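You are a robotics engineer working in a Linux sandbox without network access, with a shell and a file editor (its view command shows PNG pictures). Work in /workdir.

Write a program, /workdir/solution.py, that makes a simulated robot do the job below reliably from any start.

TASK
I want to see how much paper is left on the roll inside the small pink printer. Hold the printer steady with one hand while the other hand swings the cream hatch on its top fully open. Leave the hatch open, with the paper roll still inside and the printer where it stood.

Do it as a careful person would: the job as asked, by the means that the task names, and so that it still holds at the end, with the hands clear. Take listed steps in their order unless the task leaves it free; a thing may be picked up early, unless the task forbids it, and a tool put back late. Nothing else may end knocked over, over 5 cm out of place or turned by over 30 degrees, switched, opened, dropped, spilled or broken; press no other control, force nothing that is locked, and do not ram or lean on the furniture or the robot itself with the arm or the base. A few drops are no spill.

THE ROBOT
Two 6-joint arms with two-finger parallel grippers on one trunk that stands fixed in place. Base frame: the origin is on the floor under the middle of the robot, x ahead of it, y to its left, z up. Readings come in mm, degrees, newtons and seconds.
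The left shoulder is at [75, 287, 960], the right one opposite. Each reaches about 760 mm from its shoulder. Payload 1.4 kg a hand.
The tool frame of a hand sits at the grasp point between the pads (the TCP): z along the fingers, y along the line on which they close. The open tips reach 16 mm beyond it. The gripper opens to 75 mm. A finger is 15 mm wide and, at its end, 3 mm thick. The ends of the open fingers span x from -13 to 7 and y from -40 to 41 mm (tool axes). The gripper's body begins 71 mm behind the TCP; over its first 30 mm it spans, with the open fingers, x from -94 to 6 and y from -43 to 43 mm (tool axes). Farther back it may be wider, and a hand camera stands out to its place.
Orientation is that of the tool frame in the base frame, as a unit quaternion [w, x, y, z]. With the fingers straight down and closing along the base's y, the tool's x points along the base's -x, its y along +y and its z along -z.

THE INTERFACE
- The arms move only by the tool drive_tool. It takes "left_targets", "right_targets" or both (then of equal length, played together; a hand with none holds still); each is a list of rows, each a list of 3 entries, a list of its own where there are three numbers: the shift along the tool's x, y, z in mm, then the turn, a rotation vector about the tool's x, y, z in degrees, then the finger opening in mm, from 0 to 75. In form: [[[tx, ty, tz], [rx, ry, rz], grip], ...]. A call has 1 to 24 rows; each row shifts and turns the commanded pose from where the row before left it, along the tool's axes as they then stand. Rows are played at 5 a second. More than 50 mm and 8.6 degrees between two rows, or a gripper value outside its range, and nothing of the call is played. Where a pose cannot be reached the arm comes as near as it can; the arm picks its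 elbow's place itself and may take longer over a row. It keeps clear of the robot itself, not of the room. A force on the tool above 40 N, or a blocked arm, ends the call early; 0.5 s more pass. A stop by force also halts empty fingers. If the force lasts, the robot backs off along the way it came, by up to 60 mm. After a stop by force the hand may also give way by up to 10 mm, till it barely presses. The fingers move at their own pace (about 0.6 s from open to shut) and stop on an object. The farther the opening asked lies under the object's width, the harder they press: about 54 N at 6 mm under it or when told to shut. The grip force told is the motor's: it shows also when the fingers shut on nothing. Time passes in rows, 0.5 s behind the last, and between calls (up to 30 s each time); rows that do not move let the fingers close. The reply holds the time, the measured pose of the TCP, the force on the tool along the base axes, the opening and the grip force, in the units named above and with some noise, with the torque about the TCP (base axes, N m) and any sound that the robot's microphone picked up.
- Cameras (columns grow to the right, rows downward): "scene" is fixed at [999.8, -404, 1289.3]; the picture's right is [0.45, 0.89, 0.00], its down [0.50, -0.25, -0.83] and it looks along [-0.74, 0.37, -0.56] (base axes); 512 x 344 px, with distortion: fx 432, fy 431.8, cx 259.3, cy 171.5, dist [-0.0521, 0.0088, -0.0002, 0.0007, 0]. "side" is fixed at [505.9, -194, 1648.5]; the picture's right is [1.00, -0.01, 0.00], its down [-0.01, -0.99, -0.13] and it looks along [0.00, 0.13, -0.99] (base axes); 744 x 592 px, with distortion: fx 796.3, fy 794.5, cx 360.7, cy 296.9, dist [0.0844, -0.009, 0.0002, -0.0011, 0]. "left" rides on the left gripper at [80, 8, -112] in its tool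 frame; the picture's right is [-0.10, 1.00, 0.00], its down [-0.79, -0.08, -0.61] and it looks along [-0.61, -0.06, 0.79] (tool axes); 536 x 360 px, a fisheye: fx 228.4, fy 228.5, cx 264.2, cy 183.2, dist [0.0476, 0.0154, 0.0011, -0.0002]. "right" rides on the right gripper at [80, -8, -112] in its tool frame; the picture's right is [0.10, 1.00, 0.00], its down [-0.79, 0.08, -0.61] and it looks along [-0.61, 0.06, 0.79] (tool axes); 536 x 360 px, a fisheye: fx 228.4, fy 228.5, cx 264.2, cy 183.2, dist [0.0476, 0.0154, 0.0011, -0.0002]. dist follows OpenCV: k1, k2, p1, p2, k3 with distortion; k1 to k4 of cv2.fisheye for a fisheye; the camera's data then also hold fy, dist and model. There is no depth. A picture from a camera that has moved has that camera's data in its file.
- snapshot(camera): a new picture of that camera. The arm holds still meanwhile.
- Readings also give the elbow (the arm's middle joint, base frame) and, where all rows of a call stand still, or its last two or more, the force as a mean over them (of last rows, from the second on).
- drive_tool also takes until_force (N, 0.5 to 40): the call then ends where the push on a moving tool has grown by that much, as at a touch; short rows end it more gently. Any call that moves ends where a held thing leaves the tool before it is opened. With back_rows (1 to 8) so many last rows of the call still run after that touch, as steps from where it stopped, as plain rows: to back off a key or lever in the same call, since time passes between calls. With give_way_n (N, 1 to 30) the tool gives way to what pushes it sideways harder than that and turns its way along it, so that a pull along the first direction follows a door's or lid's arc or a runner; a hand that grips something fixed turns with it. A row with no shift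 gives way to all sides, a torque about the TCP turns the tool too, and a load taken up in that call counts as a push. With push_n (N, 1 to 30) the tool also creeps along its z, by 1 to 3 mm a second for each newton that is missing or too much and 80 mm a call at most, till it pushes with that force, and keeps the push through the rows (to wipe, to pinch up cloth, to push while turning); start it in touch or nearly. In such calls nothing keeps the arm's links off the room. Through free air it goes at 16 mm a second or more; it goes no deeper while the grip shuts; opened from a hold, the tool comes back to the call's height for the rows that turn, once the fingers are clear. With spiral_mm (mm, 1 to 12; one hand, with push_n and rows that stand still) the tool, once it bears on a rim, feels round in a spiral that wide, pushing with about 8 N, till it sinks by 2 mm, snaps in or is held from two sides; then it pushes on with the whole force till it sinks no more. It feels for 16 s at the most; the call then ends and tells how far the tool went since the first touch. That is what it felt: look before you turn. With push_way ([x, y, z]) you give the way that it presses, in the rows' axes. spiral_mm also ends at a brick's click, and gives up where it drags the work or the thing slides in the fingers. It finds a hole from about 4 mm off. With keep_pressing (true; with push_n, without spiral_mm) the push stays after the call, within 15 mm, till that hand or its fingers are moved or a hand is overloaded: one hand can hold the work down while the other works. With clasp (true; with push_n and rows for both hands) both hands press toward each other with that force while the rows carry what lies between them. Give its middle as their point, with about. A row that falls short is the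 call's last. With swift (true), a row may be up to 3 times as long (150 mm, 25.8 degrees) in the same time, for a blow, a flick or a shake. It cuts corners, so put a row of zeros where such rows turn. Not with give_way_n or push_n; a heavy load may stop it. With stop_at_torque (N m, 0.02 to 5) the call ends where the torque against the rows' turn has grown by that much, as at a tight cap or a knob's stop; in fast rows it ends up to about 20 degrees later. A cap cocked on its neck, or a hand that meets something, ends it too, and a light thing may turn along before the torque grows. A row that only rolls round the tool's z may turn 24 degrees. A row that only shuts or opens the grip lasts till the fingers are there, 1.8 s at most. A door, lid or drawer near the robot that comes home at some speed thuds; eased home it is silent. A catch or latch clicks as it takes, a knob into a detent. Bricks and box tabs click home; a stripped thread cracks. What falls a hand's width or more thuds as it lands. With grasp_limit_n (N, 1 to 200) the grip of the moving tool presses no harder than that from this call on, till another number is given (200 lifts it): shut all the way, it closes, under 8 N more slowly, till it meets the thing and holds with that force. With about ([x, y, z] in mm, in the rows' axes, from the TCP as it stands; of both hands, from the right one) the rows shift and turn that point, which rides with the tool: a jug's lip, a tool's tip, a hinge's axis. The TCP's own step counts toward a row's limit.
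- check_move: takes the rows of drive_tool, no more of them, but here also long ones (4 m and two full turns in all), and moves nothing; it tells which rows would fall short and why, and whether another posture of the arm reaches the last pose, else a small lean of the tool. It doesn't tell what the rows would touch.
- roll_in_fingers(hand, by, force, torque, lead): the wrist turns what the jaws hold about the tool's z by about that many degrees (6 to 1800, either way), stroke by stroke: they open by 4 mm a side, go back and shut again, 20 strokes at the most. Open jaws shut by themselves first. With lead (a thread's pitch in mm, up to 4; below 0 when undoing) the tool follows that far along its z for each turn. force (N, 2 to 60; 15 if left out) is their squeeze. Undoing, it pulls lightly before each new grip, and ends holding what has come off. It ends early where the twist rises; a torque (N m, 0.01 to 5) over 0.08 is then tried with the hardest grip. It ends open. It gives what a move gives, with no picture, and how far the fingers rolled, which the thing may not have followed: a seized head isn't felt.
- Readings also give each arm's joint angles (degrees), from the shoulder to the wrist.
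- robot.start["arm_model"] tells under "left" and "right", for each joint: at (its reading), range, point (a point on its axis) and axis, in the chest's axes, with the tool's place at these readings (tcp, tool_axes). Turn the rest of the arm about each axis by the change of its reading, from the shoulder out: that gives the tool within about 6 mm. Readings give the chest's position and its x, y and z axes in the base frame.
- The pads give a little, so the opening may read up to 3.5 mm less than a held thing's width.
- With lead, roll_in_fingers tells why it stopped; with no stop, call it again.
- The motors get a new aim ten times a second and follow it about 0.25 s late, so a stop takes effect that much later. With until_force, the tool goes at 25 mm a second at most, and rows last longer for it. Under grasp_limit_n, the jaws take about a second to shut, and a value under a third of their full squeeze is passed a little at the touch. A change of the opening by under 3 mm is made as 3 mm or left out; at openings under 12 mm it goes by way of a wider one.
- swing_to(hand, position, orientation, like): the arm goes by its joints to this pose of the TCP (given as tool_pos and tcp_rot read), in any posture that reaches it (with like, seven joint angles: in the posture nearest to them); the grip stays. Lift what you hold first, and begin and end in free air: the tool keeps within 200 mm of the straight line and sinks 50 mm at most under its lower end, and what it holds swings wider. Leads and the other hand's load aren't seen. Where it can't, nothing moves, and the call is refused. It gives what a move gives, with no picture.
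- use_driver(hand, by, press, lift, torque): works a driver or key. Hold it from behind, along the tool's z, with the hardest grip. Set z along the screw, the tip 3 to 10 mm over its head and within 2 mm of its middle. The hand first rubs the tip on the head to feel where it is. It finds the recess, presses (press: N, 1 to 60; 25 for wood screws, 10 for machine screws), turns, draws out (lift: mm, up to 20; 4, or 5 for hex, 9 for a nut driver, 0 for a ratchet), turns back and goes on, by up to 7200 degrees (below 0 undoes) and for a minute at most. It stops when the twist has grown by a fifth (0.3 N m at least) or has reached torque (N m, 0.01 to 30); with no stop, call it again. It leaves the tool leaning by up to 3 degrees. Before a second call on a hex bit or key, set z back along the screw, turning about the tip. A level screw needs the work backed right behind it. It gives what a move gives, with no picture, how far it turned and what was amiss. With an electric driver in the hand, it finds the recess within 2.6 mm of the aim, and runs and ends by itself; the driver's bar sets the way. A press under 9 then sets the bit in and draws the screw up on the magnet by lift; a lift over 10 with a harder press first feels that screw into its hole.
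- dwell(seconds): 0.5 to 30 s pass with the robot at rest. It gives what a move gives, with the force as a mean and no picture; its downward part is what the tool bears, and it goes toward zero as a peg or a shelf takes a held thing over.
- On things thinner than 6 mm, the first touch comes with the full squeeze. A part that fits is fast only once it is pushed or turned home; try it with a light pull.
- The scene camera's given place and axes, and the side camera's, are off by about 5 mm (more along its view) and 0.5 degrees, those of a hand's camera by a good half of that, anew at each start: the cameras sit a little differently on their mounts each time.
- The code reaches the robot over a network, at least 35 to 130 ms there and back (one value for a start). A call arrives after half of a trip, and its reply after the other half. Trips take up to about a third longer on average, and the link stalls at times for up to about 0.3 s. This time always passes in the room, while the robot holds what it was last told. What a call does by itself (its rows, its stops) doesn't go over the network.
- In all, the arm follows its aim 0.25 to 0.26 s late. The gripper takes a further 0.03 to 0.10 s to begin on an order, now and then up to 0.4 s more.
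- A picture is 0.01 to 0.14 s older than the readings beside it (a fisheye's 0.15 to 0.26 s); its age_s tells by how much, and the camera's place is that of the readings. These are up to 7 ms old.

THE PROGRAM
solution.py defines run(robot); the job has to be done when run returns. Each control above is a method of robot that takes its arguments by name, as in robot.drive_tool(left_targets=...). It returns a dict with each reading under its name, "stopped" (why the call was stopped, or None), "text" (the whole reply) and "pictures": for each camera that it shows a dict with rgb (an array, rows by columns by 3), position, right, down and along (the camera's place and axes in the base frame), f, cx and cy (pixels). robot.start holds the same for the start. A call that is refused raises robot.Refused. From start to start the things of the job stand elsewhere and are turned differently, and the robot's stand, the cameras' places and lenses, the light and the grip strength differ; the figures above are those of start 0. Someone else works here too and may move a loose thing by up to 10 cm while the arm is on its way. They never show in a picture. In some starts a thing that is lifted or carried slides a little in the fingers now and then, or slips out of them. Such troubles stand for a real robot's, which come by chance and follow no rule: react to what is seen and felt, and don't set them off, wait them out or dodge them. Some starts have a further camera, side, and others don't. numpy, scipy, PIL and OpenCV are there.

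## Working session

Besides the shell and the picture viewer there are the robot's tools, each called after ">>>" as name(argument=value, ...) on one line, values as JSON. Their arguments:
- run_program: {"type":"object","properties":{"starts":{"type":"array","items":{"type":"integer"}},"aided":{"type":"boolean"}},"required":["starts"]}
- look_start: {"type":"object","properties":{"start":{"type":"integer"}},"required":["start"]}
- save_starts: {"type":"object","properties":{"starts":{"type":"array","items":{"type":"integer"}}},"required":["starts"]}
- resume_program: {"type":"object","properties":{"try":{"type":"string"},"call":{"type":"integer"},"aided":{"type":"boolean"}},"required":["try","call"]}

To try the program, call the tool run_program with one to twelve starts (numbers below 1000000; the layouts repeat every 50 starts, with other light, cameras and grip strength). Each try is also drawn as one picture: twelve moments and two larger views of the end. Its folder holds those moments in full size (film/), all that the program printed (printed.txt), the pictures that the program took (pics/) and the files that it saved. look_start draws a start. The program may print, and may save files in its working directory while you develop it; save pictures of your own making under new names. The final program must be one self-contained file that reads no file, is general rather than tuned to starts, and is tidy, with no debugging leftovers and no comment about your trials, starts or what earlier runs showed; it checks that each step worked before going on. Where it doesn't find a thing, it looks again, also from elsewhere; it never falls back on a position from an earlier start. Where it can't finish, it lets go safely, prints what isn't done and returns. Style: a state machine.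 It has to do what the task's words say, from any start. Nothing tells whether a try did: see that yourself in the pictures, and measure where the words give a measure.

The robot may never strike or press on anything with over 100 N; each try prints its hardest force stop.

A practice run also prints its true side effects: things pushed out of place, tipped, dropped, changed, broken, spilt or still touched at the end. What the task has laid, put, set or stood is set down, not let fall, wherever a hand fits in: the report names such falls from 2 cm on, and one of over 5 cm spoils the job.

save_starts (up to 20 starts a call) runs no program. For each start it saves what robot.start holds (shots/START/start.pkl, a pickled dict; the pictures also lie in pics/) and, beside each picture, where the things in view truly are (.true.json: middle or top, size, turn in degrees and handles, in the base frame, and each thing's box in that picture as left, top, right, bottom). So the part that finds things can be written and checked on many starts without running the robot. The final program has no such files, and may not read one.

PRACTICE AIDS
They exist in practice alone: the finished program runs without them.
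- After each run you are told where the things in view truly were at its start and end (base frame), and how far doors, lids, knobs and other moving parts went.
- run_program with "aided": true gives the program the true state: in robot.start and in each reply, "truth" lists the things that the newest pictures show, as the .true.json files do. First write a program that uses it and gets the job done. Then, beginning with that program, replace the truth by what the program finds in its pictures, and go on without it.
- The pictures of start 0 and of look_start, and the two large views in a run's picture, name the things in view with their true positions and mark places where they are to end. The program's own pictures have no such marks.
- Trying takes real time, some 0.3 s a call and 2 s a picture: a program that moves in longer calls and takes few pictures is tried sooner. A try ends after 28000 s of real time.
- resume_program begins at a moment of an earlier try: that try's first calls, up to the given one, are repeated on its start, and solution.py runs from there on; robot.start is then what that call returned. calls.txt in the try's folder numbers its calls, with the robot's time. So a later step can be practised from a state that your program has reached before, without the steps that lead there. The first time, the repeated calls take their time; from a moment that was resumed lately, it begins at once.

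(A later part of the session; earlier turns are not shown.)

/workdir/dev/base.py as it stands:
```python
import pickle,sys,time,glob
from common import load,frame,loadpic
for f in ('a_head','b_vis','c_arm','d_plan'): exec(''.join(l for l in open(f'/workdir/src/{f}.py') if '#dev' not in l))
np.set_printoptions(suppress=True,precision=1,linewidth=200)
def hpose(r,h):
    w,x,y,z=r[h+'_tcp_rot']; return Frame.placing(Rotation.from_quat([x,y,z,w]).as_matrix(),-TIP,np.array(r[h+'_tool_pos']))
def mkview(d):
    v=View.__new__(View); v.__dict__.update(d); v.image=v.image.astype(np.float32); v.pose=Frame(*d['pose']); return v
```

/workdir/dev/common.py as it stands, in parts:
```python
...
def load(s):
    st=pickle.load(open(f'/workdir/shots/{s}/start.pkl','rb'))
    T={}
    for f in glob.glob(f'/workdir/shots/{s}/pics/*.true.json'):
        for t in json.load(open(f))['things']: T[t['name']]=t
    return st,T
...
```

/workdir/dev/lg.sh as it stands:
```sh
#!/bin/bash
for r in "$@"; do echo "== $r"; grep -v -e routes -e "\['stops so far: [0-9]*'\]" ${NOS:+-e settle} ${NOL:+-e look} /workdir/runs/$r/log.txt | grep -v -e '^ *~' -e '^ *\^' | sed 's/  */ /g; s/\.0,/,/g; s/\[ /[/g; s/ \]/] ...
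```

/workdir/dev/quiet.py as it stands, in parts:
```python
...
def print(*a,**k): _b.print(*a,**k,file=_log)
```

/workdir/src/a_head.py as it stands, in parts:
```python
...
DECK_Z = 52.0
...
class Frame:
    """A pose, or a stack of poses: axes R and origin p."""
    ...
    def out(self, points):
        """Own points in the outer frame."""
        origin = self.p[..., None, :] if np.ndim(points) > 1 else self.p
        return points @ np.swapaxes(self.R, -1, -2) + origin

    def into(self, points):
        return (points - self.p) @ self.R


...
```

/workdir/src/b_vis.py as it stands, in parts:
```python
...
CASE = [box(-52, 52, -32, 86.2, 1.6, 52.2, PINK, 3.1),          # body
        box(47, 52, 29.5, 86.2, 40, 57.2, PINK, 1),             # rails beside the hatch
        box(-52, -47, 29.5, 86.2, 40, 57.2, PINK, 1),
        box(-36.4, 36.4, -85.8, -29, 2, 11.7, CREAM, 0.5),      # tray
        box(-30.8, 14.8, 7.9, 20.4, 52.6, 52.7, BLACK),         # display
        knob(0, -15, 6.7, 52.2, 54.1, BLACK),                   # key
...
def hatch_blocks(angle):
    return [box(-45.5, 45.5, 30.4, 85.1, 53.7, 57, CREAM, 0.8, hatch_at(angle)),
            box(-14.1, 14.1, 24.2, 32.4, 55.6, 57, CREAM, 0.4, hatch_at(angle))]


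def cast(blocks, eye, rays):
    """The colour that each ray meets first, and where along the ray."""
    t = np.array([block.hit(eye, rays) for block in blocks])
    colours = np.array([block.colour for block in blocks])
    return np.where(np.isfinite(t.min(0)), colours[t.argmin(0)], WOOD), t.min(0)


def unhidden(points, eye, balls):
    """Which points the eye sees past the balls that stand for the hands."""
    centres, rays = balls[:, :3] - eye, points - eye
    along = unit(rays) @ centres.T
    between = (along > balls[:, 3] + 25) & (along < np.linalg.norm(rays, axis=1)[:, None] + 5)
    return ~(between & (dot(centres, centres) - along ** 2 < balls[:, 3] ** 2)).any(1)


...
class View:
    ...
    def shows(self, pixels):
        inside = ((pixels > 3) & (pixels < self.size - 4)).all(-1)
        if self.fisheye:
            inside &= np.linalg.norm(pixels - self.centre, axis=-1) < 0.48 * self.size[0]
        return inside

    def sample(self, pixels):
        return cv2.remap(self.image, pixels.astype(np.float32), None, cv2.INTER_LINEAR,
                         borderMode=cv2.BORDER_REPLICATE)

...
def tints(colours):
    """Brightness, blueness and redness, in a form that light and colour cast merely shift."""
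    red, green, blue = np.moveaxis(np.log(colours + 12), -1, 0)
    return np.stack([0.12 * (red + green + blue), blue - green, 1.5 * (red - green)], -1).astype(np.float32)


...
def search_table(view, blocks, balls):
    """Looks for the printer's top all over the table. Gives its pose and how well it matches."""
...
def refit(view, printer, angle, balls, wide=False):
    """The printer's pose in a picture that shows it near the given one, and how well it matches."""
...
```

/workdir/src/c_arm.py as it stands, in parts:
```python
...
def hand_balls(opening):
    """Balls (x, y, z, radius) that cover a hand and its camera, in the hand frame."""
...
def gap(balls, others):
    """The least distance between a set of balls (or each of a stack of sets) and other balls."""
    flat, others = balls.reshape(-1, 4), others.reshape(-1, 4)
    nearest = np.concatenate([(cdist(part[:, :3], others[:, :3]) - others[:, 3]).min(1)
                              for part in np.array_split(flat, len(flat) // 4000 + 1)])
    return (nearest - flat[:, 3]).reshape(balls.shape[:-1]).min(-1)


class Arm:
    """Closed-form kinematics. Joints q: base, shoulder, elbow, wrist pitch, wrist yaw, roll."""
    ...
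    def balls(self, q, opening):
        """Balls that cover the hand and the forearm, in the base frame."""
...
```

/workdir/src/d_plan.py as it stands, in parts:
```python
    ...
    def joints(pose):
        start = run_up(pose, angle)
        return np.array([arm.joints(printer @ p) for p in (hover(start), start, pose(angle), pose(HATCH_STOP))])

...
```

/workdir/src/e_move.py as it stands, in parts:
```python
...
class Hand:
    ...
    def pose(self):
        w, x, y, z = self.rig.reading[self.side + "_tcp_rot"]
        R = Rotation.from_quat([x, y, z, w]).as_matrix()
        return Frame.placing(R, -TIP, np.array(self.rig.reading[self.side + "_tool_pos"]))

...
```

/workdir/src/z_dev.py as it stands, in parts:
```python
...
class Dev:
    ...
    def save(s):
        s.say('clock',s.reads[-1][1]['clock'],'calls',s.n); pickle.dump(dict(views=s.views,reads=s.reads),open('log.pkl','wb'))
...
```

View /workdir/runs/017_start2/film.png

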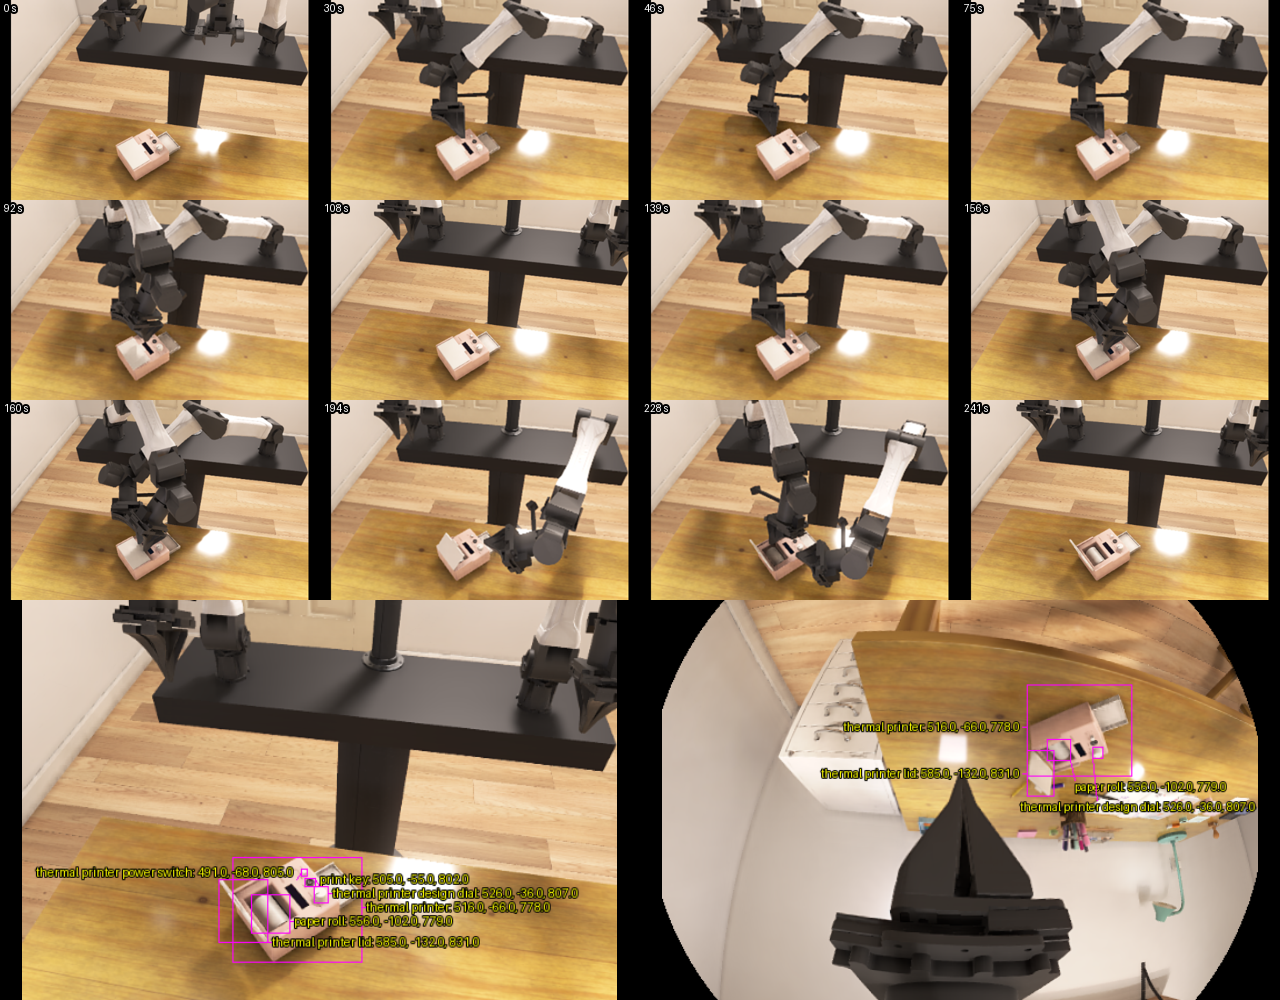

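```bash
cd /workdir; grep -n -e routes -e '!!' -e STATE runs/017_start2/log.txt | cut -c1-150 | head -50; sed -n 28,35p runs/017_start2/calls.txt | cut -c1-200; ls runs/017_start2 runs/017_start2/film; cat > dev/t1.py <<'EOF'
from base import *
L=pickle.load(open('/workdir/runs/017_start2/log.pkl','rb'))
st,_=load(2); arms={h:Arm(st,h) for h in('left','right')}
for n,r in L['reads']:
    if 18<=n<=35 or 70<=n<=79:
        q={h:arms[h].joints(hpose(r,h)) for h in arms}
        print(n,r['clock'],'L',hpose(r,'left').p.round(),'R',hpose(r,'right').p.round(),q['right'].round(),'gap %.0f'%gap(arms['left'].balls(q['left'],0),arms['right'].balls(q['right'],40)),np.round(r['left_force']),np.round(r['right_force']))
EOF
cd dev; python3 t1.py
```

```text
1:STATE withdraw
2:   routes [25, 24, 24]
3:   routes [25, 24, 24]
4:STATE survey
10:STATE choose
12:STATE hold
13:   routes [2, 1, 1]
23:STATE pinch
24:   routes [25, 24, 24]
33:STATE withdraw
34:   routes [-7, -8, -8]
35:   !! #32 ['the left forearm leant on something, up to 13 N', 'stopped in row 11 (left hand): the force on the tool passed its limit at 102 N (the 
37:STATE withdraw
38:   routes [25, 24, 24, 23, 24, 22]
39:   !! #33 ['stopped in row 3 (right hand): the arm was blocked; the commanded pose is now the measured one']
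41:STATE withdraw
42:   routes [25, 24, 24, 23, 24, 22]
43:   routes [4, 3, 3]
44:STATE survey
50:STATE choose
52:STATE hold
53:   routes [13, 12, 12]
76:STATE pinch
77:   routes [25, 24, 24]
81:STATE withdraw
82:   routes [8, 7, 7]
83:   !! #76 ['the left forearm leant on something, up to 17 N', 'stopped in row 7 (left hand): the force on the tool passed its limit at 40 N (the re
85:STATE withdraw
86:   routes [25, 24, 24, 23, 24, 22]
87:   !! #77 ['the left forearm leant on something, up to 7 N', 'stopped in row 7 (right hand): the arm was blocked; the commanded pose is now the mea
89:STATE withdraw
90:   routes [25, 24, 24, 23, 24, 22]
91:   routes [-15, -16, -16]
92:STATE survey
98:STATE choose
100:STATE hold
101:   routes [14, 13, 13]
121:STATE pinch
122:   routes [25, 24, 24, 23, 24, 22]
132:STATE unlatch
139:STATE swing
140:STATE withdraw
141:   routes [-6, -7, -7]
142:   !! #145 ['the left forearm leant on something, up to 14 N', 'stopped in row 10 (right hand): the arm was blocked; the commanded pose is now the
144:STATE withdraw
145:   routes [25, 24, 24, 23, 24, 22]
146:   routes [23, 22, 22]
147:STATE survey
153:STATE choose
155:STATE hold
28 38.4 s drive_tool
29 38.5 s snapshot
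30 39.6 s drive_tool
31 41.0 s drive_tool
32 43.8 s drive_tool
33 45.5 s drive_tool
34 46.3 s drive_tool
35 47.1 s drive_tool
runs/017_start2:
calls.txt
film
film.png
log.pkl
log.txt
pics
printed.txt
solution.py

runs/017_start2/film:
00_0s.png
01_30s.png
02_46s.png
03_75s.png
04_92s.png
05_108s.png
06_139s.png
07_156s.png
08_160s.png
09_194s.png
10_228s.png
11_241s.png
18 29.7 L [ 496. -102.  791.] R [ 319. -300.  989.] [   0.  -12.   96.   77.   -0. -180.] gap 68 [ 0.  0. 27.] [1. 1. 0.]
20 32.4 L [ 496. -102.  791.] R [511. -81. 884.] [  34.   51.   38.   84.  -35. -103.] gap 52 [-0.  0. 26.] [-7. -6. -1.]
22 33.8 L [ 496. -102.  791.] R [531. -98. 835.] [  31.   64.   24.   89.  -35. -108.] gap 40 [-1.  1. 27.] [6. 4. 1.]
24 35.2 L [ 496. -102.  791.] R [ 526. -106.  812.] [  31.   64.   29.   86.  -35. -108.] gap 20 [ 0.  1. 27.] [2. 3. 3.]
26 36.5 L [ 496. -102.  791.] R [ 540. -104.  791.] [  30.   72.   18.   89.  -35. -109.] gap 22 [ 1.  0. 26.] [ 2.  2. -0.]
27 37.5 L [ 496. -102.  791.] R [550. -98. 803.] [  30.   70.   19.   86.  -35. -109.] gap 34 [ 0.  0. 26.] [ 8.  6. -0.]
28 38.4 L [ 496. -102.  791.] R [548. -99. 805.] [  30.   70.   19.   87.  -35. -109.] gap 33 [-0.  0. 25.] [-4. -3. -1.]
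30 39.6 L [ 496. -102.  791.] R [548. -99. 804.] [  30.   70.   19.   87.  -35. -109.] gap 32 [ 1.  1. 27.] [-5. -4.  0.]
31 41.0 L [ 496. -102.  791.] R [ 511. -104.  818.] [  32.   72.   12.  101.  -35. -107.] gap 15 [ 0.  0. 28.] [ 9.  6. -0.]
32 43.8 L [ 461. -139.  758.] R [ 409. -272. 1003.] [   5.   -0.   84.   69.   -3. -168.] gap 95 [-0. -2.  1.] [-0.  1. -3.]
33 45.5 L [ 459. -143.  757.] R [ 306. -299.  980.] [   1.  -13.   98.   78.   -1. -180.] gap 57 [-0. -1. -0.] [-4.  0. -4.]
34 46.3 L [ 459. -143.  757.] R [ 322. -300.  995.] [   0.  -13.   95.   77.   -0. -180.] gap 68 [ 0. -0. -0.] [-4.  0. -4.]
35 47.1 L [ 458. -144.  756.] R [ 322. -300.  994.] [   0.  -13.   95.   77.   -0. -180.] gap 68 [0. 1. 1.] [-3.  0. -3.]
70 90.1 L [ 496. -103.  791.] R [520. -75. 891.] [  31.   54.   28.   89.  -28. -105.] gap 65 [ 4. -4. 25.] [1. 1. 4.]
72 92.1 L [ 495. -103.  791.] R [ 525. -104.  827.] [  29.   67.   19.   93.  -28. -110.] gap 28 [ 1. -4. 26.] [8. 4. 0.]
74 93.0 L [ 495. -103.  791.] R [ 525. -104.  826.] [  29.   67.   19.   94.  -28. -110.] gap 29 [ 3. -3. 25.] [3. 2. 1.]
75 95.0 L [ 495. -103.  791.] R [508. -84. 835.] [  32.   69.   13.  100.  -28. -107.] gap 29 [ 2. -3. 26.] [3. 1. 1.]
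76 96.9 L [495. -94. 805.] R [ 511. -183.  975.] [  17.   30.   51.   78.  -15. -134.] gap 75 [-2.  1.  4.] [-4. -2. -3.]
77 99.4 L [ 487. -109.  808.] R [ 309. -304.  986.] [   0.  -11.   95.   80.   -1. -180.] gap 53 [ 2. -3. -1.] [-1.  0. -3.]
78 100.2 L [ 487. -110.  808.] R [ 318. -300.  988.] [  -0.  -12.   96.   77.   -0. -180.] gap 48 [ 1. -3.  0.] [ 0.  2. -4.]
79 101.0 L [ 478. -121.  808.] R [ 319. -301.  988.] [  -0.  -12.   96.   77.   -0. -180.] gap 39 [0. 2. 0.] [-0. -0. -3.]
```

```bash
cd /workdir; cat > dev/t1.py <<'EOF'
from base import *
L=pickle.load(open('/workdir/runs/017_start2/log.pkl','rb'))
st,_=load(2); arms={h:Arm(st,h) for h in('left','right')}
R=dict(L['reads'])
def pr(h,n): 
    v=[v for v in L['views'] if v['cam']==h and v['n']<=n][-1]; return Frame(*v['printer'])
for nl,a,b in((16,31,35),(66,75,79),(66,76,79),(16,18,20),(66,18,70)):
    ql=arms['left'].joints(hpose(R[nl],'left')); bl=arms['left'].balls(ql,0)
    path=np.linspace(*[arms['right'].joints(hpose(R[n],'right')) for n in(a,b)],12)
    br=arms['right'].balls(path,40); print(a,b,ql.round(),len(bl))
    print('  nominal',gap(br,bl).round())
    bl2=bl.copy(); bl2[:,:3]=pr('left',a+1).into(bl[:,:3]); br2=br.copy(); br2[...,:3]=pr('right',max(a,b if b<a+60 and a==18 else a)+3).into(br[...,:3])
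    print('  mapped ',gap(br2,bl2).round())
    print('  pairs',[tuple(int(x) for x in np.unravel_index((cdist(x[:,:3],bl[:,:3])-x[:,3:]-bl[:,3]).argmin(),(len(x),len(bl)))) for x in br])
print(bl[-14:].round())
print(hand_balls(0)[33:])
for n in (16,18,31,32,33,34): print(n,R[n]['left_joint angles'],R[n]['left_elbow'],R[n]['right_joint angles'])
print([(v['n'],v['cam']) for v in L['views'] if v['cam'] in('scene','side')])
EOF
cd dev; python3 t1.py
```

```text
31 35 [-59.  72.  43.  23.  61. 217.] 51
  nominal [ 2. 17. 23. 25. 41. 46. 44. 38. 37. 43. 54. 67.]
  mapped  [-6. 10. 10. 14. 17. 20. 17. 14. 19. 32. 50. 69.]
  pairs [(0, 9), (0, 17), (0, 32), (0, 32), (40, 44), (0, 42), (0, 42), (1, 42), (1, 42), (1, 42), (1, 42), (1, 42)]
75 79 [-59.  73.  40.  27.  61. 213.] 51
  nominal [13. 27. 25. 25. 40. 40. 35. 32. 29. 36. 48. 63.]
  mapped  [12. 38. 34. 38. 33. 35. 24. 23. 20. 24. 37. 53.]
  pairs [(0, 7), (0, 21), (0, 29), (0, 32), (0, 32), (0, 42), (0, 42), (1, 42), (1, 42), (1, 42), (1, 42), (1, 42)]
76 79 [-59.  73.  40.  27.  61. 213.] 51
  nominal [70. 72. 70. 63. 59. 52. 45. 42. 42. 46. 54. 63.]
  mapped  [59. 58. 60. 52. 45. 41. 36. 30. 30. 34. 42. 53.]
  pairs [(40, 44), (40, 44), (0, 42), (0, 42), (0, 42), (1, 42), (1, 42), (1, 42), (1, 42), (1, 42), (1, 42), (1, 42)]
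18 20 [-59.  72.  43.  23.  61. 217.] 51
  nominal [65. 51. 38. 29. 29. 33. 34. 40. 37. 41. 40. 43.]
  mapped  [60. 43. 27. 17. 16. 16. 20. 17. 19. 37. 38. 44.]
  pairs [(1, 42), (1, 42), (1, 42), (1, 42), (1, 42), (0, 42), (0, 42), (40, 46), (40, 46), (0, 29), (0, 29), (0, 26)]
18 70 [-59.  73.  40.  27.  61. 213.] 51
  nominal [63. 49. 38. 33. 36. 38. 42. 54. 50. 50. 51. 55.]
  mapped  [53. 38. 28. 25. 27. 28. 39. 37. 43. 56. 62. 66.]
  pairs [(1, 42), (1, 42), (1, 42), (1, 42), (1, 42), (0, 42), (0, 42), (0, 42), (0, 32), (0, 32), (0, 29), (0, 26)]
[[ 381. -121.  855.   14.]
 [ 375.  -98.  851.   14.]
 [ 368.  -74.  846.   14.]
 [ 360.  -46.  841.   24.]
 [ 362. -199.  908.   36.]
 [ 374. -219.  927.   38.]
 [ 340. -162.  920.   40.]
 [ 334. -124.  939.   42.]
 [ 309. -140.  939.   42.]
 [ 297.  -92.  958.   42.]
 [ 273.  -52.  978.   42.]
 [ 249.  -13.  998.   42.]
 [ 225.   27. 1017.   42.]
 [ 201.   67. 1037.   42.]]
[[ -44.    0. -118.   34.]
 [ -44.    0. -143.   34.]
 [ -44.    0. -168.   34.]
 [ -44.    0. -193.   34.]
 [   0.    0. -132.   14.]
 [  25.    0. -132.   14.]
 [  50.    0. -132.   14.]
 [  80.    0. -132.   24.]]
16 [58.8, 72.0, 0.0, 57.3, 8.6, 150.6, -37.5] [199.9, 68.0, 1042.1] [0.2, -12.4, 0.0, 109.6, 63.2, 90.4, 0.4]
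18 [59.4, 72.8, 0.0, 57.1, 9.6, 147.9, -37.9] [199.0, 66.0, 1038.1] [0.2, -12.4, 0.0, 109.6, 63.2, 90.4, 0.4]
31 [59.4, 72.9, 0.0, 57.0, 9.7, 147.9, -37.9] [199.0, 66.0, 1038.1] [31.8, 72.6, 0.0, 25.4, 87.4, 124.8, 72.6]
32 [63.3, 74.4, 0.0, 57.7, 9.2, 142.3, -35.0] [183.0, 55.3, 1031.1] [4.6, -0.1, 0.0, 97.5, 55.4, 93.0, 12.1]
33 [63.5, 74.4, 0.0, 57.7, 9.1, 141.0, -35.0] [183.0, 55.3, 1031.1] [0.7, -13.0, 0.0, 111.7, 64.1, 90.8, 0.6]
34 [63.4, 74.4, 0.0, 57.7, 9.1, 141.0, -35.0] [183.0, 55.3, 1031.1] [0.2, -12.7, 0.0, 108.8, 63.2, 90.3, 0.4]
[(3, 'scene'), (4, 'side'), (40, 'scene'), (41, 'side'), (84, 'scene'), (85, 'side'), (131, 'scene'), (133, 'scene'), (135, 'scene'), (137, 'scene'), (139, 'scene'), (152, 'scene'), (153, 'side'), (204, 'scene'), (205, 'side')]
```

```bash
cd /workdir; cat dev/tile.py; python3 -c "
from PIL import Image
ims=[Image.open('runs/017_start2/film/'+n) for n in ('03_75s.png','04_92s.png')]
print(ims[0].size)
W,H=ims[0].size
o=Image.new('RGB',(2*W,H))
for i,m in enumerate(ims): o.paste(m,(i*W,0))
o.resize((int(2*W*1.5),int(H*1.5))).save('/tmp/a.png')"
```

```text
import cv2, numpy as np, sys
# tile.py out cols size file[:cx,cy,half] ...
out=sys.argv[1]; cols=int(sys.argv[2]); W,H=map(int,sys.argv[3].split('x')); ims=[]
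for a in sys.argv[4:]:
    f,_,c=a.partition(':'); im=cv2.imread(f)
    if c:
        cx,cy,h=map(float,c.split(','))
    else: cx,cy,h=im.shape[1]/2,im.shape[0]/2,im.shape[1]/2
    s=W/2/h
    im=cv2.warpAffine(im,np.array([[s,0,W/2-cx*s],[0,s,H/2-cy*s]]),(W,H),flags=cv2.INTER_CUBIC)
    cv2.putText(im,f.split('/')[-1],(3,14),0,0.5,(0,255,255),1); ims.append(im)
while len(ims)%cols: ims.append(np.zeros_like(ims[0]))
cv2.imwrite(out,np.vstack([np.hstack(ims[i:i+cols]) for i in range(0,len(ims),cols)]))
(640, 400)
```

View /tmp/a.png

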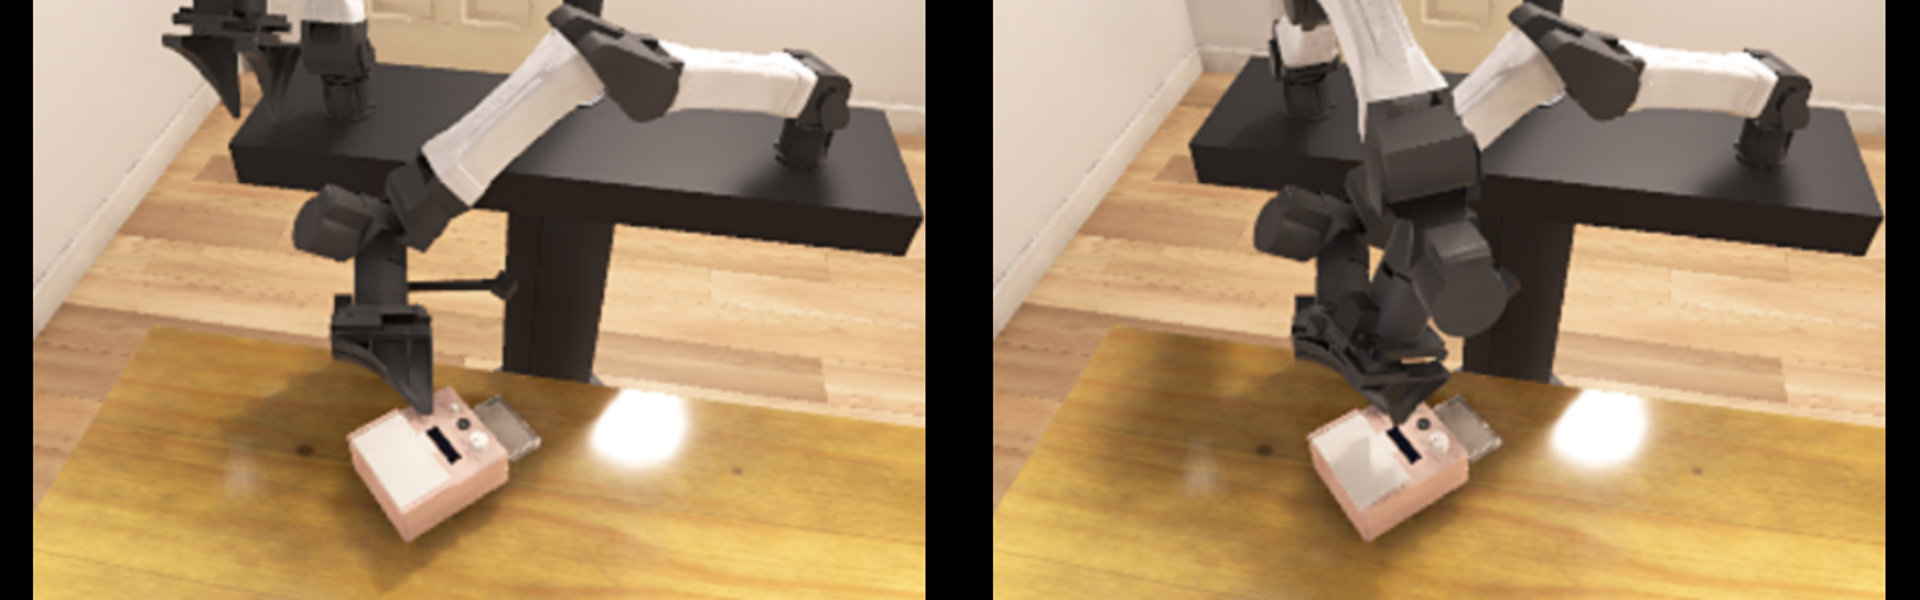

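```bash
cd /workdir; dev/lg.sh 017_start0 | sed -n '/STATE pinch/,/TROUBLE/p' | head -60; NOS=1 NOL=1 dev/lg.sh 017_start66 | tail -9; ls runs/017_start66/pics | tail -4
```

```text
STATE pinch
 #21 look r 0.94 d [2.1 11.6 5.5] 3 toe [-0.3 -3.5 126.]
 #23 look r 0.93 d [2.4 -0.4 -1.2] 0 toe [-6.5 14. 98.6]
 #25 look r 0.90 d [0. -0.9 0.2] 0 toe [-3.9 19.2 78.2]
 settle [1.5 0.5 -0.8] [-0.1 0. 0.2] [-0.1 1. -0.5 0.2 -0.4 0.]
 #27 look r 0.87 d [-0.2 -0.5 -0.2] 0 toe [1.7 25. 56.9]
 settle [0.1 0.9 2.8] [0.2 -0.1 -0.2] [-0.1 1.1 -0.1 -0.3 -0.1 -0.1]
 settle [0. 1.2 3.] [0.1 0. -0.1] [-0.1 1.1 0.5 -0.8 -0.1 -0.1]
 settle [-0.4 0.8 2.6] [0.4 -0.1 -0.1] [-0.2 1.3 0.6 -0.8 0.3 -0.1]
 settle [0.3 1.3 2.3] [0.3 -0. -0.2] [-0.2 1.4 0.8 -1. 0.5 -0.1]
 settle [0.1 1.5 2.5] [0.3 -0.1 -0.1] [-0.1 1.5 1.2 -1.2 0.8 0.]
 settle [0.3 1.4 2.] [0.3 -0.1 -0.1] [-0.1 1.5 1.4 -1.3 1. 0.1]
 settle [-0.5 0.9 2.4] [0.4 -0.1 -0.1] [-0.2 1.6 1.6 -1.3 1.4 0.1]
 settle [-0.2 1. 2.] [0.5 0.2 0.] [-0.2 2.1 1.1 -0.7 1.5 0.3]
 #36 look r 0.83 d [-0.8 -1.1 -0.9] 0 toe [0.6 26. 54.4]
 settle [0.3 1.8 -2.6] [0.6 0.2 -0.1] [-0.1 2.2 0. 0.9 1.8 0.4]
 #38 look r 0.84 d [-0.4 -0.2 0.4] 0 toe [0.6 26. 54.4]
 settle [-0.2 1.1 2.5] [0.6 0.1 0.1] [-0.2 2.7 -0.6 1.6 2. 0.6]
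 settle [0. 0.9 2.] [-0.2 -0.2 -0.3] [-0.1 2.1 1.1 0. 2.2 0.4]
 settle [-0.4 1. 2.1] [-0. 0.1 -0.1] [-0.1 2. 1.8 -0.6 2.1 0.2]
 settle [-0.9 0.4 2.4] [0.2 0.3 -0.] [-0.1 2.3 1.7 -0.5 2. 0.1]
 settle [-0.2 1. 1.8] [0.3 0.3 0.1] [-0. 2.7 1.2 0.1 1.9 0.3]
 settle [-0.5 0.6 1.7] [0.3 0.1 -0.] [-0.1 2.9 1. 0.5 2.1 0.3]
 #45 look r 0.85 d [-0.8 -1.2 -1.2] 0 toe [0.3 25.7 54.4]
 settle [-0.4 1.5 -2.9] [0.1 0.2 -0.] [0.1 2.6 0.7 1.3 2. 0.4]
 #47 look r 0.85 d [-0.7 -0.3 0.3] 0 toe [0.3 25.7 54.3]
 settle [-0.3 1.2 2.8] [0.2 0.2 -0.1] [0.1 2.8 1.1 1. 2. 0.3]
 settle [0.1 1.4 2.3] [0.2 0. -0.] [0.1 2.8 1.4 0.9 2.2 0.4]
 settle [-0.7 0.9 2.5] [0.3 0.1 0.1] [0.1 3.1 1.4 1. 2.3 0.6]
 settle [-0.1 0.8 2.1] [0.2 -0. 0.1] [0.1 3.2 1.5 0.9 2.4 0.7]
 settle [-0.4 0.9 2.3] [0.3 0. -0.] [0.1 3.4 1.6 1. 2.6 0.8]
 settle [0.4 1.6 1.7] [0.2 0. -0.1] [0.2 3.4 1.9 0.9 2.7 0.8]
 settle [-0.4 1. 2.1] [0.3 0. -0.] [0.1 3.5 2. 0.9 2.9 0.8]
 settle [0. 1.1 1.7] [0.2 0. -0.] [0.2 3.6 2.2 0.9 3.1 0.9]
 #56 look r 0.82 d [-0.2 -0.6 -1.] 0 toe [0.2 25.7 54.2]
 settle [-0.2 1.4 -2.7] [0.4 0.1 -0.1] [0.2 3.5 1.6 1.9 3.3 1.]
 #58 look r 0.84 d [-0.5 -0.2 0.6] 0 toe [0.2 25.7 54.2]
 settle [0.1 1.5 2.3] [0.3 -0. -0.1] [0.2 3.5 1.9 1.8 3.5 1.]
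 settle [-0. 1.4 2.4] [0.3 -0.1 -0.2] [0.2 3.5 2.3 1.6 3.9 1.]
 settle [0.2 1.5 2.1] [0.5 0.2 -0.2] [0.2 3.9 1.9 2.1 4.1 1.]
 settle [0.2 1.3 1.9] [0.4 0.2 0.1] [0.3 4.3 1.4 2.7 4.2 1.2]
 settle [-0.3 1. 1.8] [0.1 -0.1 -0.] [0.3 4.2 2.1 2.2 4.3 1.2]
 settle [-0.4 0.9 1.8] [0. 0.1 -0.1] [0.4 4.1 2.7 1.7 4.3 1.2]
 #65 look r 0.83 d [-0.6 -0.6 -0.9] 0 toe [0.2 25.6 54.1]
TROUBLE the right fingers did not come down at their place
STATE pinch
 #91 look r 0.94 d [1.5 11. 6.7] 3 toe [-1.4 -4.2 121.7]
 #93 look r 0.86 d [2.8 -1.2 -1.2] 1 toe [-6. 15.3 96.7]
 #95 look r 0.84 d [0.1 0.6 -0.3] 0 toe [-3.3 18.5 76.7]
 settle [0.5 0.5 -0.7] [0.2 -0.1 0.2] [-0.1 0.7 -0.1 0.1 -0.2 -0.1]
 #97 look r 0.81 d [0.7 -1.7 -2.4] 0 toe [-0.2 26.9 59.2]
 settle [-0.3 2. 5.1] [0.8 -0.1 -0.] [-0.2 1.1 -0.1 0.3 0.3 0.2]
 settle [-0.6 2. 5.1] [0.6 0.1 -0.1] [-0.3 1.4 0.2 0.3 0.8 0.3]
 settle [-0.6 1.7 4.5] [0.5 0.2 -0.1] [-0.3 1.7 0.4 0.3 1. 0.4]
 settle [-0.9 1.6 4.5] [0.6 0.1 -0.1] [-0.4 2. 0.5 0.3 1.5 0.5]
 settle [-0.9 1.4 4.1] [0.5 0.2 -0.1] [-0.4 2.3 0.7 0.4 1.8 0.6]
 settle [-1. 1.5 4.] [0.4 0.1 -0.1] [-0.5 2.5 1.1 0.1 2. 0.6]
 settle [-1.1 1.4 3.3] [0.3 0.2 -0.] [-0.5 2.7 1.4 0.1 2. 0.6]
 settle [-1. 1.4 3.5] [0.5 0.3 -0.] [-0.5 3. 1.3 0.4 2.2 0.7]
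 settle [-1. 1.1 2.9] [0.4 0.3 -0.] [-0.6 3.3 1.3 0.7 2.4 0.8]
STATE withdraw
STATE survey
 sight scene 0.90 [557.4 123.7 803.4] [0.5 0.7 97.9]
 sight side 0.31 [551.9 119.1 797.4] [0. 0.3 98.4]
 sight left 0.76 [580.6 120.2 824.7] [-3.5 -1.3 98.9]
 sight right 0.83 [572.6 117.1 797.5] [1.2 1.2 96.9]
 angle 105.0 True lid 105.0 d [0 1 0] -1 0
STATE report
clock 79.6 calls 84
091_left.json
091_left.png
092_right.json
092_right.png
```

```bash
cd /workdir; dev/lg.sh 017_start0 | sed -n '/#97 look/,/STATE swing/p' | tail -n +11 | grep -v settle; for s in 3 5 6 10 12 13 65 66; do dev/lg.sh 017_start$s | sed -n '/STATE pinch/,/STATE unlatch/p' | tail -3 | head -2 | tr '\n' ' '; echo; done; python3 dev/tile.py /tmp/a.png 2 700x480 runs/017_start0/pics/065_right.png:264,190,110 runs/017_start66/pics/089_scene.png:300,200,80 runs/017_start66/pics/090_side.png:420,380,100 runs/017_start66/pics/091_left.png; ls runs/017_start0/pics | grep png | tr '\n' ' '
```

```text
 #109 look r 0.75 d [-1.2 -0.7 0.3] 0 toe [0.1 26.7 54.3]
 #118 look r 0.75 d [-0.6 -0.8 -1.2] 0 toe [0.1 26.6 54.3]
 #120 look r 0.76 d [-0.2 -0.3 0.3] 0 toe [0.1 26.5 54.4]
 #129 look r 0.74 d [-0. -0.5 -0.9] 0 toe [0.1 26.5 54.1]
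 #132 look r 0.75 d [-1.2 -0.6 0.7] 0 toe [0.1 26.4 54.2]
 #135 look r 0.73 d [0.3 0.3 -0.5] 0 toe [-0.3 24.2 52.5]
STATE unlatch
 #138 look l 0.65 d [0.1 0.1 -0.1] 0 toe [-31. 8.8 53.4]
 #140 look l 0.66 d [0. -0.1 0.] 0 toe [-31. 9. 53.3]
 #142 look l 0.66 d [0.1 -0. -0.1] 0 toe [-31. 8.9 53.4]
 #144 look l 0.66 d [-0. 0. 0.] 0 toe [-31. 8.9 53.4]
 #146 look l 0.66 d [0. -0. -0.] 0 toe [-31. 8.9 53.4]
 #148 look l 0.66 d [0. -0. 0.] 0 toe [-31. 9. 53.3]
 #150 pull 13.0 ang 8.2 r 58.1 x -0.5 F [-1. -2. 11.] w 27.2 | H [-0. -1. -20.] lid 0.2 d [0 0 1] 0 0
 #151 look l 0.66 d [-0. 0. -0.] 0 toe [-31. 8.9 53.4]
 #153 pull 14.5 ang 9.0 r 57.9 x -0.8 F [-1. -3. 12.] w 27.2 | H [-0. -1. -20.] lid 0.2 d [0 0 1] 0 0
 #154 look l 0.66 d [-0. 0.1 -0.] 0 toe [-31. 8.9 53.4]
 #156 pull 16.0 ang 9.4 r 57.9 x -0.9 F [-1. -3. 14.] w 27.2 | H [-0. -1. -20.] lid 0.2 d [0 0 1] 0 0
 #157 look l 0.66 d [-0. -0. 0.] 0 toe [-31. 8.9 53.4]
 #159 pull 17.5 ang 9.9 r 57.8 x -1.1 F [-1. -3. 15.] w 27.2 | H [-0. -1. -20.] lid 0.4 d [0 0 1] 0 0
 #160 look l 0.67 d [-0. -0.1 0.1] 0 toe [-31. 9. 53.3]
 #162 pull 19.0 ang 53.2 r 65.7 x -1.7 F [-3. -2. 8.] w 27.2 | H [-0. -1. -21.] lid 45.8 d [0 0 1] 0 0
 #163 look l 0.68 d [-0. 0.3 0.2] 1 toe [-31. 8.9 53.3]
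STATE swing
 settle [1.4 -0.3 1.4] [-0.2 0.1 0.1] [-0.3 0.8 0. 0.3 0.3 -0.1]  #30 look r 0.75 d [1.5 0.4 0.3] 0 toe [-0.1 24.5 52.6] 
 settle [0.3 0. 0.6] [-0.1 -0.4 0.2] [0. 0.6 0.1 0.5 -0.5 0.5]  #29 look r 0.92 d [0.4 0. -0.4] 0 toe [-0.1 25.8 52.5] 
 settle [-1.1 -0.5 1.2] [-0.1 0.2 0.1] [-0.1 0.6 0.6 -0.3 -0. 0.1]  #58 look r 0.56 d [0.6 -0.5 -0.6] 0 toe [-1.7 24.5 53.3] 
 settle [-1.1 0.3 1.8] [0.1 0.1 0.1] [-0.1 2.5 0.9 -2.7 -0.3 -0.2]  #35 look l 0.80 d [-0.4 0.1 0.3] 0 toe [-0.7 23. 53.] 
 settle [-0. -0.9 0.5] [-0.2 -0.1 -0.1] [0. 0.8 0.2 -0. 0.3 -0.]  #33 look r 0.89 d [0.1 0. -0.3] 0 toe [-0.1 24.9 52.2] 
 settle [0. -0.3 0.9] [-0.4 -0.1 0.1] [0.2 0.9 0. 0. -0.6 0.1]  #30 look r 0.75 d [0. 0.3 -0.2] 0 toe [0. 24.6 52.5] 
 settle [0.1 -0.2 0.4] [-0.2 -0. -0.] [-0. 0.7 0.2 0.2 0.4 -0.6]  #32 look l 0.62 d [0.4 -1.8 -0.3] 0 toe [-0.3 27.5 52.2] 
 settle [-1.8 0.2 0.9] [0.1 0. 0.1] [0.2 0.8 0.5 -0.4 -0.2 0.1]  #30 look l 0.89 d [0.2 0.2 0.3] 0 toe [-2. 26.4 52.2] 
000_left.png 000_right.png 000_scene.png 000_side.png 003_scene.png 004_side.png 005_left.png 006_right.png 009_left.png 011_left.png 013_left.png 015_left.png 019_left.png 021_left.png 024_right.png 026_right.png 028_right.png 030_right.png 040_right.png 043_right.png 050_right.png 053_right.png 063_right.png 065_right.png 073_right.png 082_scene.png 083_side.png 084_left.png 085_right.png 088_left.png 090_left.png 092_left.png 094_left.png 099_left.png 101_left.png 104_right.png 106_right.png 108_right.png 110_right.png 124_right.png 134_right.png 136_right.png 146_right.png 149_right.png 152_right.png 156_left.png 158_left.png 160_left.png 162_left.png 165_left.png 167_left.png 169_scene.png 170_left.png 172_scene.png 173_left.png 175_scene.png 176_left.png 178_scene.png 179_left.png 181_scene.png 182_left.png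 185_scene.png 187_scene.png 189_scene.png 191_scene.png 193_scene.png 195_scene.png 197_scene.png 199_scene.png 208_scene.png 209_side.png 210_left.png 211_right.png 
```

```bash
cd /workdir; python3 dev/tile.py /tmp/a.png 2 600x400 runs/017_start66/pics/089_scene.png runs/017_start66/pics/090_side.png runs/017_start66/pics/091_left.png runs/017_start66/pics/092_right.png
```

```text
(no output)
```

View /tmp/a.png

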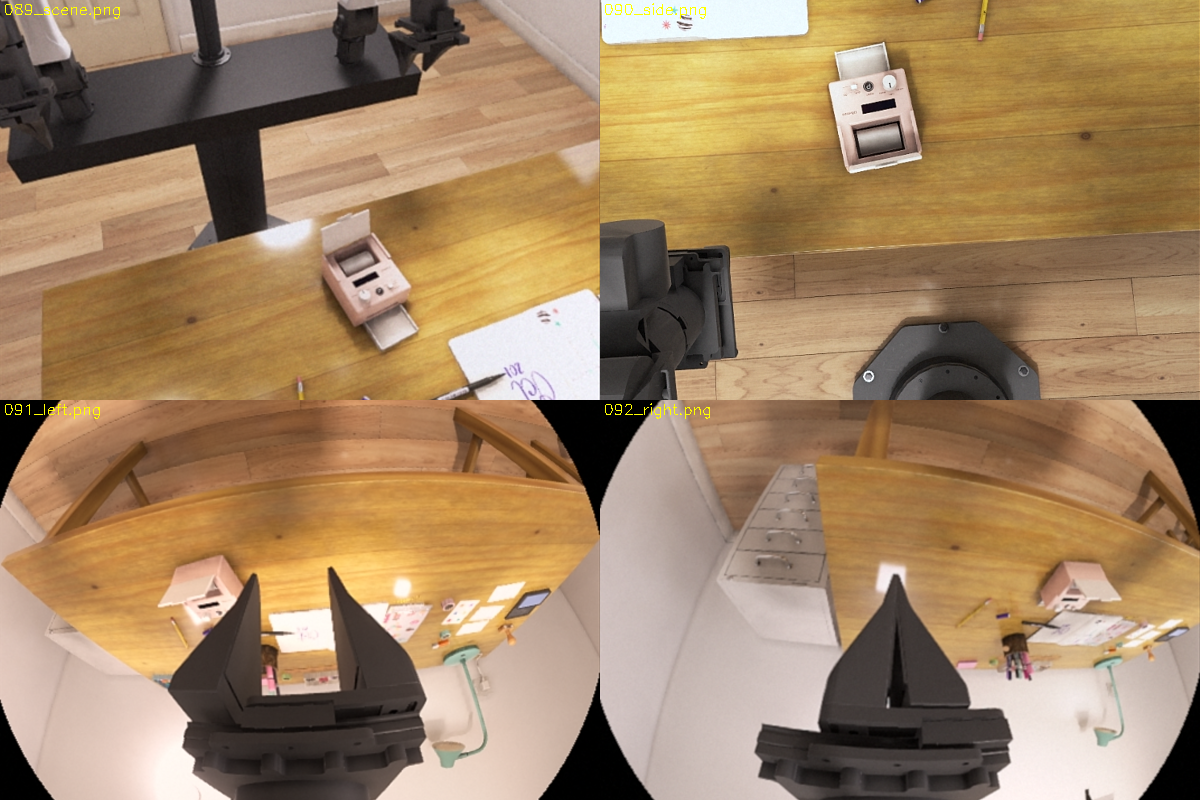

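```bash
cd /workdir; cat > dev/t2.py <<'EOF'
from base import *
for d in sorted(glob.glob('/workdir/runs/01[67]_start*')):
    L=pickle.load(open(d+'/log.pkl','rb')); out=[]
    for v in L['views'][-4:]:
        if v['angle']<90: continue
        view=mkview(v['view']); balls=v['balls']
        printer,q=refit(view,Frame(*v['printer']),105,balls)
        if q<.5 and not view.fisheye: printer,q=search_table(view,CASE+hatch_blocks(105),np.zeros((0,4))); out.append('*')
        roll, deck = (np.linspace([-20, y, z], [20, y, z], 9) for y, z in ((54, 40), (1, DECK_Z)))
        eye = printer.into(view.pose.p); mouth = roll + (eye - roll) * 14 / (eye[2] - 40)
        inside = (abs(mouth[:, :2] - [0, 56]) < [43, 23]).all(1); r=[]
        for points in (roll[inside], deck):
            pixels = view.pixels(view.pose.into(printer.out(points)))
            seen = view.shows(pixels) & unhidden(points, eye, balls) & (cast(hatch_blocks(105), eye, points - eye)[1] > 1)
            r.append(np.median(tints(view.sample(pixels[None, seen]))[..., 2]) if seen.sum()>=3 else np.nan)
        out.append('%s q%.2f %.3f'%(v['cam'][:2],q,r[1]-r[0]))
    print(d[-11:],*out)
EOF
cd dev; python3 t2.py
```

```text
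/016_start1 sc q0.79 0.049 si q0.98 0.163 le q0.80 nan ri q0.86 0.157
016_start15 sc q0.96 0.236 si q0.99 0.233 le q0.80 0.117 ri q0.66 nan
016_start16 sc q0.90 0.075 si q0.90 0.031 le q0.83 nan ri q0.79 nan
016_start27 sc q0.65 0.137 si q0.95 0.222 le q0.92 0.190 ri q0.94 0.216
016_start33 sc q0.95 0.138 si q0.80 0.168 le q0.95 nan ri q0.83 0.160
016_start34 sc q0.85 0.190 si q0.89 0.179 le q0.89 nan ri q0.80 0.132
/016_start4 sc q0.86 0.179 si q0.92 0.196 le q0.89 nan ri q0.78 0.137
/016_start9 sc q0.70 0.043 si q0.98 0.200 le q0.77 0.163 ri q0.78 nan
/017_start0 sc q0.72 nan si q0.96 0.205 le q0.74 nan ri q0.71 0.202
017_start10 sc q0.85 0.152 si q0.99 0.173 le q0.95 0.174 ri q0.87 0.178
017_start12 sc q0.81 0.168 si q0.92 0.199 le q0.87 0.171 ri q0.88 nan
017_start13 sc q0.88 0.186 si q0.91 0.201 le q0.78 0.201 ri q0.89 nan
/017_start2 sc q0.85 0.031 si q0.93 0.155 le q0.28 nan ri q0.94 0.149
/017_start3 sc q0.84 0.072 si q0.91 0.119 le q0.87 0.054 ri q0.80 nan
/017_start5 sc q0.95 0.130 si q0.92 0.180 le q0.76 0.119 ri q0.82 nan
/017_start6 sc q0.85 0.177 si q0.87 0.177 le q0.89 0.192 ri q0.88 nan
017_start65 sc q0.85 nan si q0.97 0.239 le q0.82 0.124 ri q0.75 nan
017_start66 sc q0.89 0.013 * si q0.83 0.023 le q0.77 nan ri q0.83 nan
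```

```bash
cd /workdir/dev; python3 - <<'EOF'
s=open('t2.py').read()
s=s.replace("        eye = printer","        deck=np.vstack([np.linspace([x,0,DECK_Z],[x,70,DECK_Z],8) for x in (-42,42)])\n        eye = printer")
s=s.replace("np.median(tints(view.sample(pixels[None, seen]))[..., 2])","np.percentile(tints(view.sample(pixels[None, seen]))[..., 2],75 if r else 50)")
open('t2.py','w').write(s)
EOF
python3 t2.py
```

```text
/016_start1 sc q0.79 0.136 si q0.98 0.280 le q0.80 nan ri q0.86 0.216
016_start15 sc q0.96 0.246 si q0.99 0.239 le q0.80 0.163 ri q0.66 nan
016_start16 sc q0.90 0.158 si q0.90 0.158 le q0.83 nan ri q0.79 nan
016_start27 sc q0.65 0.170 si q0.95 0.264 le q0.92 0.203 ri q0.94 0.239
016_start33 sc q0.95 0.142 si q0.80 0.195 le q0.95 nan ri q0.83 0.176
016_start34 sc q0.85 0.227 si q0.89 0.221 le q0.89 nan ri q0.80 0.208
/016_start4 sc q0.86 0.193 si q0.92 0.241 le q0.89 nan ri q0.78 0.191
/016_start9 sc q0.70 0.012 si q0.98 0.200 le q0.77 0.164 ri q0.78 nan
/017_start0 sc q0.72 nan si q0.96 0.253 le q0.74 nan ri q0.71 0.236
017_start10 sc q0.85 0.185 si q0.99 0.209 le q0.95 0.215 ri q0.87 0.200
017_start12 sc q0.81 0.199 si q0.92 0.258 le q0.87 0.207 ri q0.88 nan
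017_start13 sc q0.88 0.237 si q0.91 0.268 le q0.78 0.219 ri q0.89 nan
/017_start2 sc q0.85 0.180 si q0.93 0.239 le q0.28 nan ri q0.94 0.210
/017_start3 sc q0.84 0.144 si q0.91 0.203 le q0.87 0.097 ri q0.80 nan
/017_start5 sc q0.95 0.223 si q0.92 0.255 le q0.76 0.212 ri q0.82 nan
/017_start6 sc q0.85 0.246 si q0.87 0.239 le q0.89 0.237 ri q0.88 nan
017_start65 sc q0.85 nan si q0.97 0.254 le q0.82 0.172 ri q0.75 nan
017_start66 sc q0.89 0.106 * si q0.83 0.152 le q0.77 nan ri q0.83 nan
```

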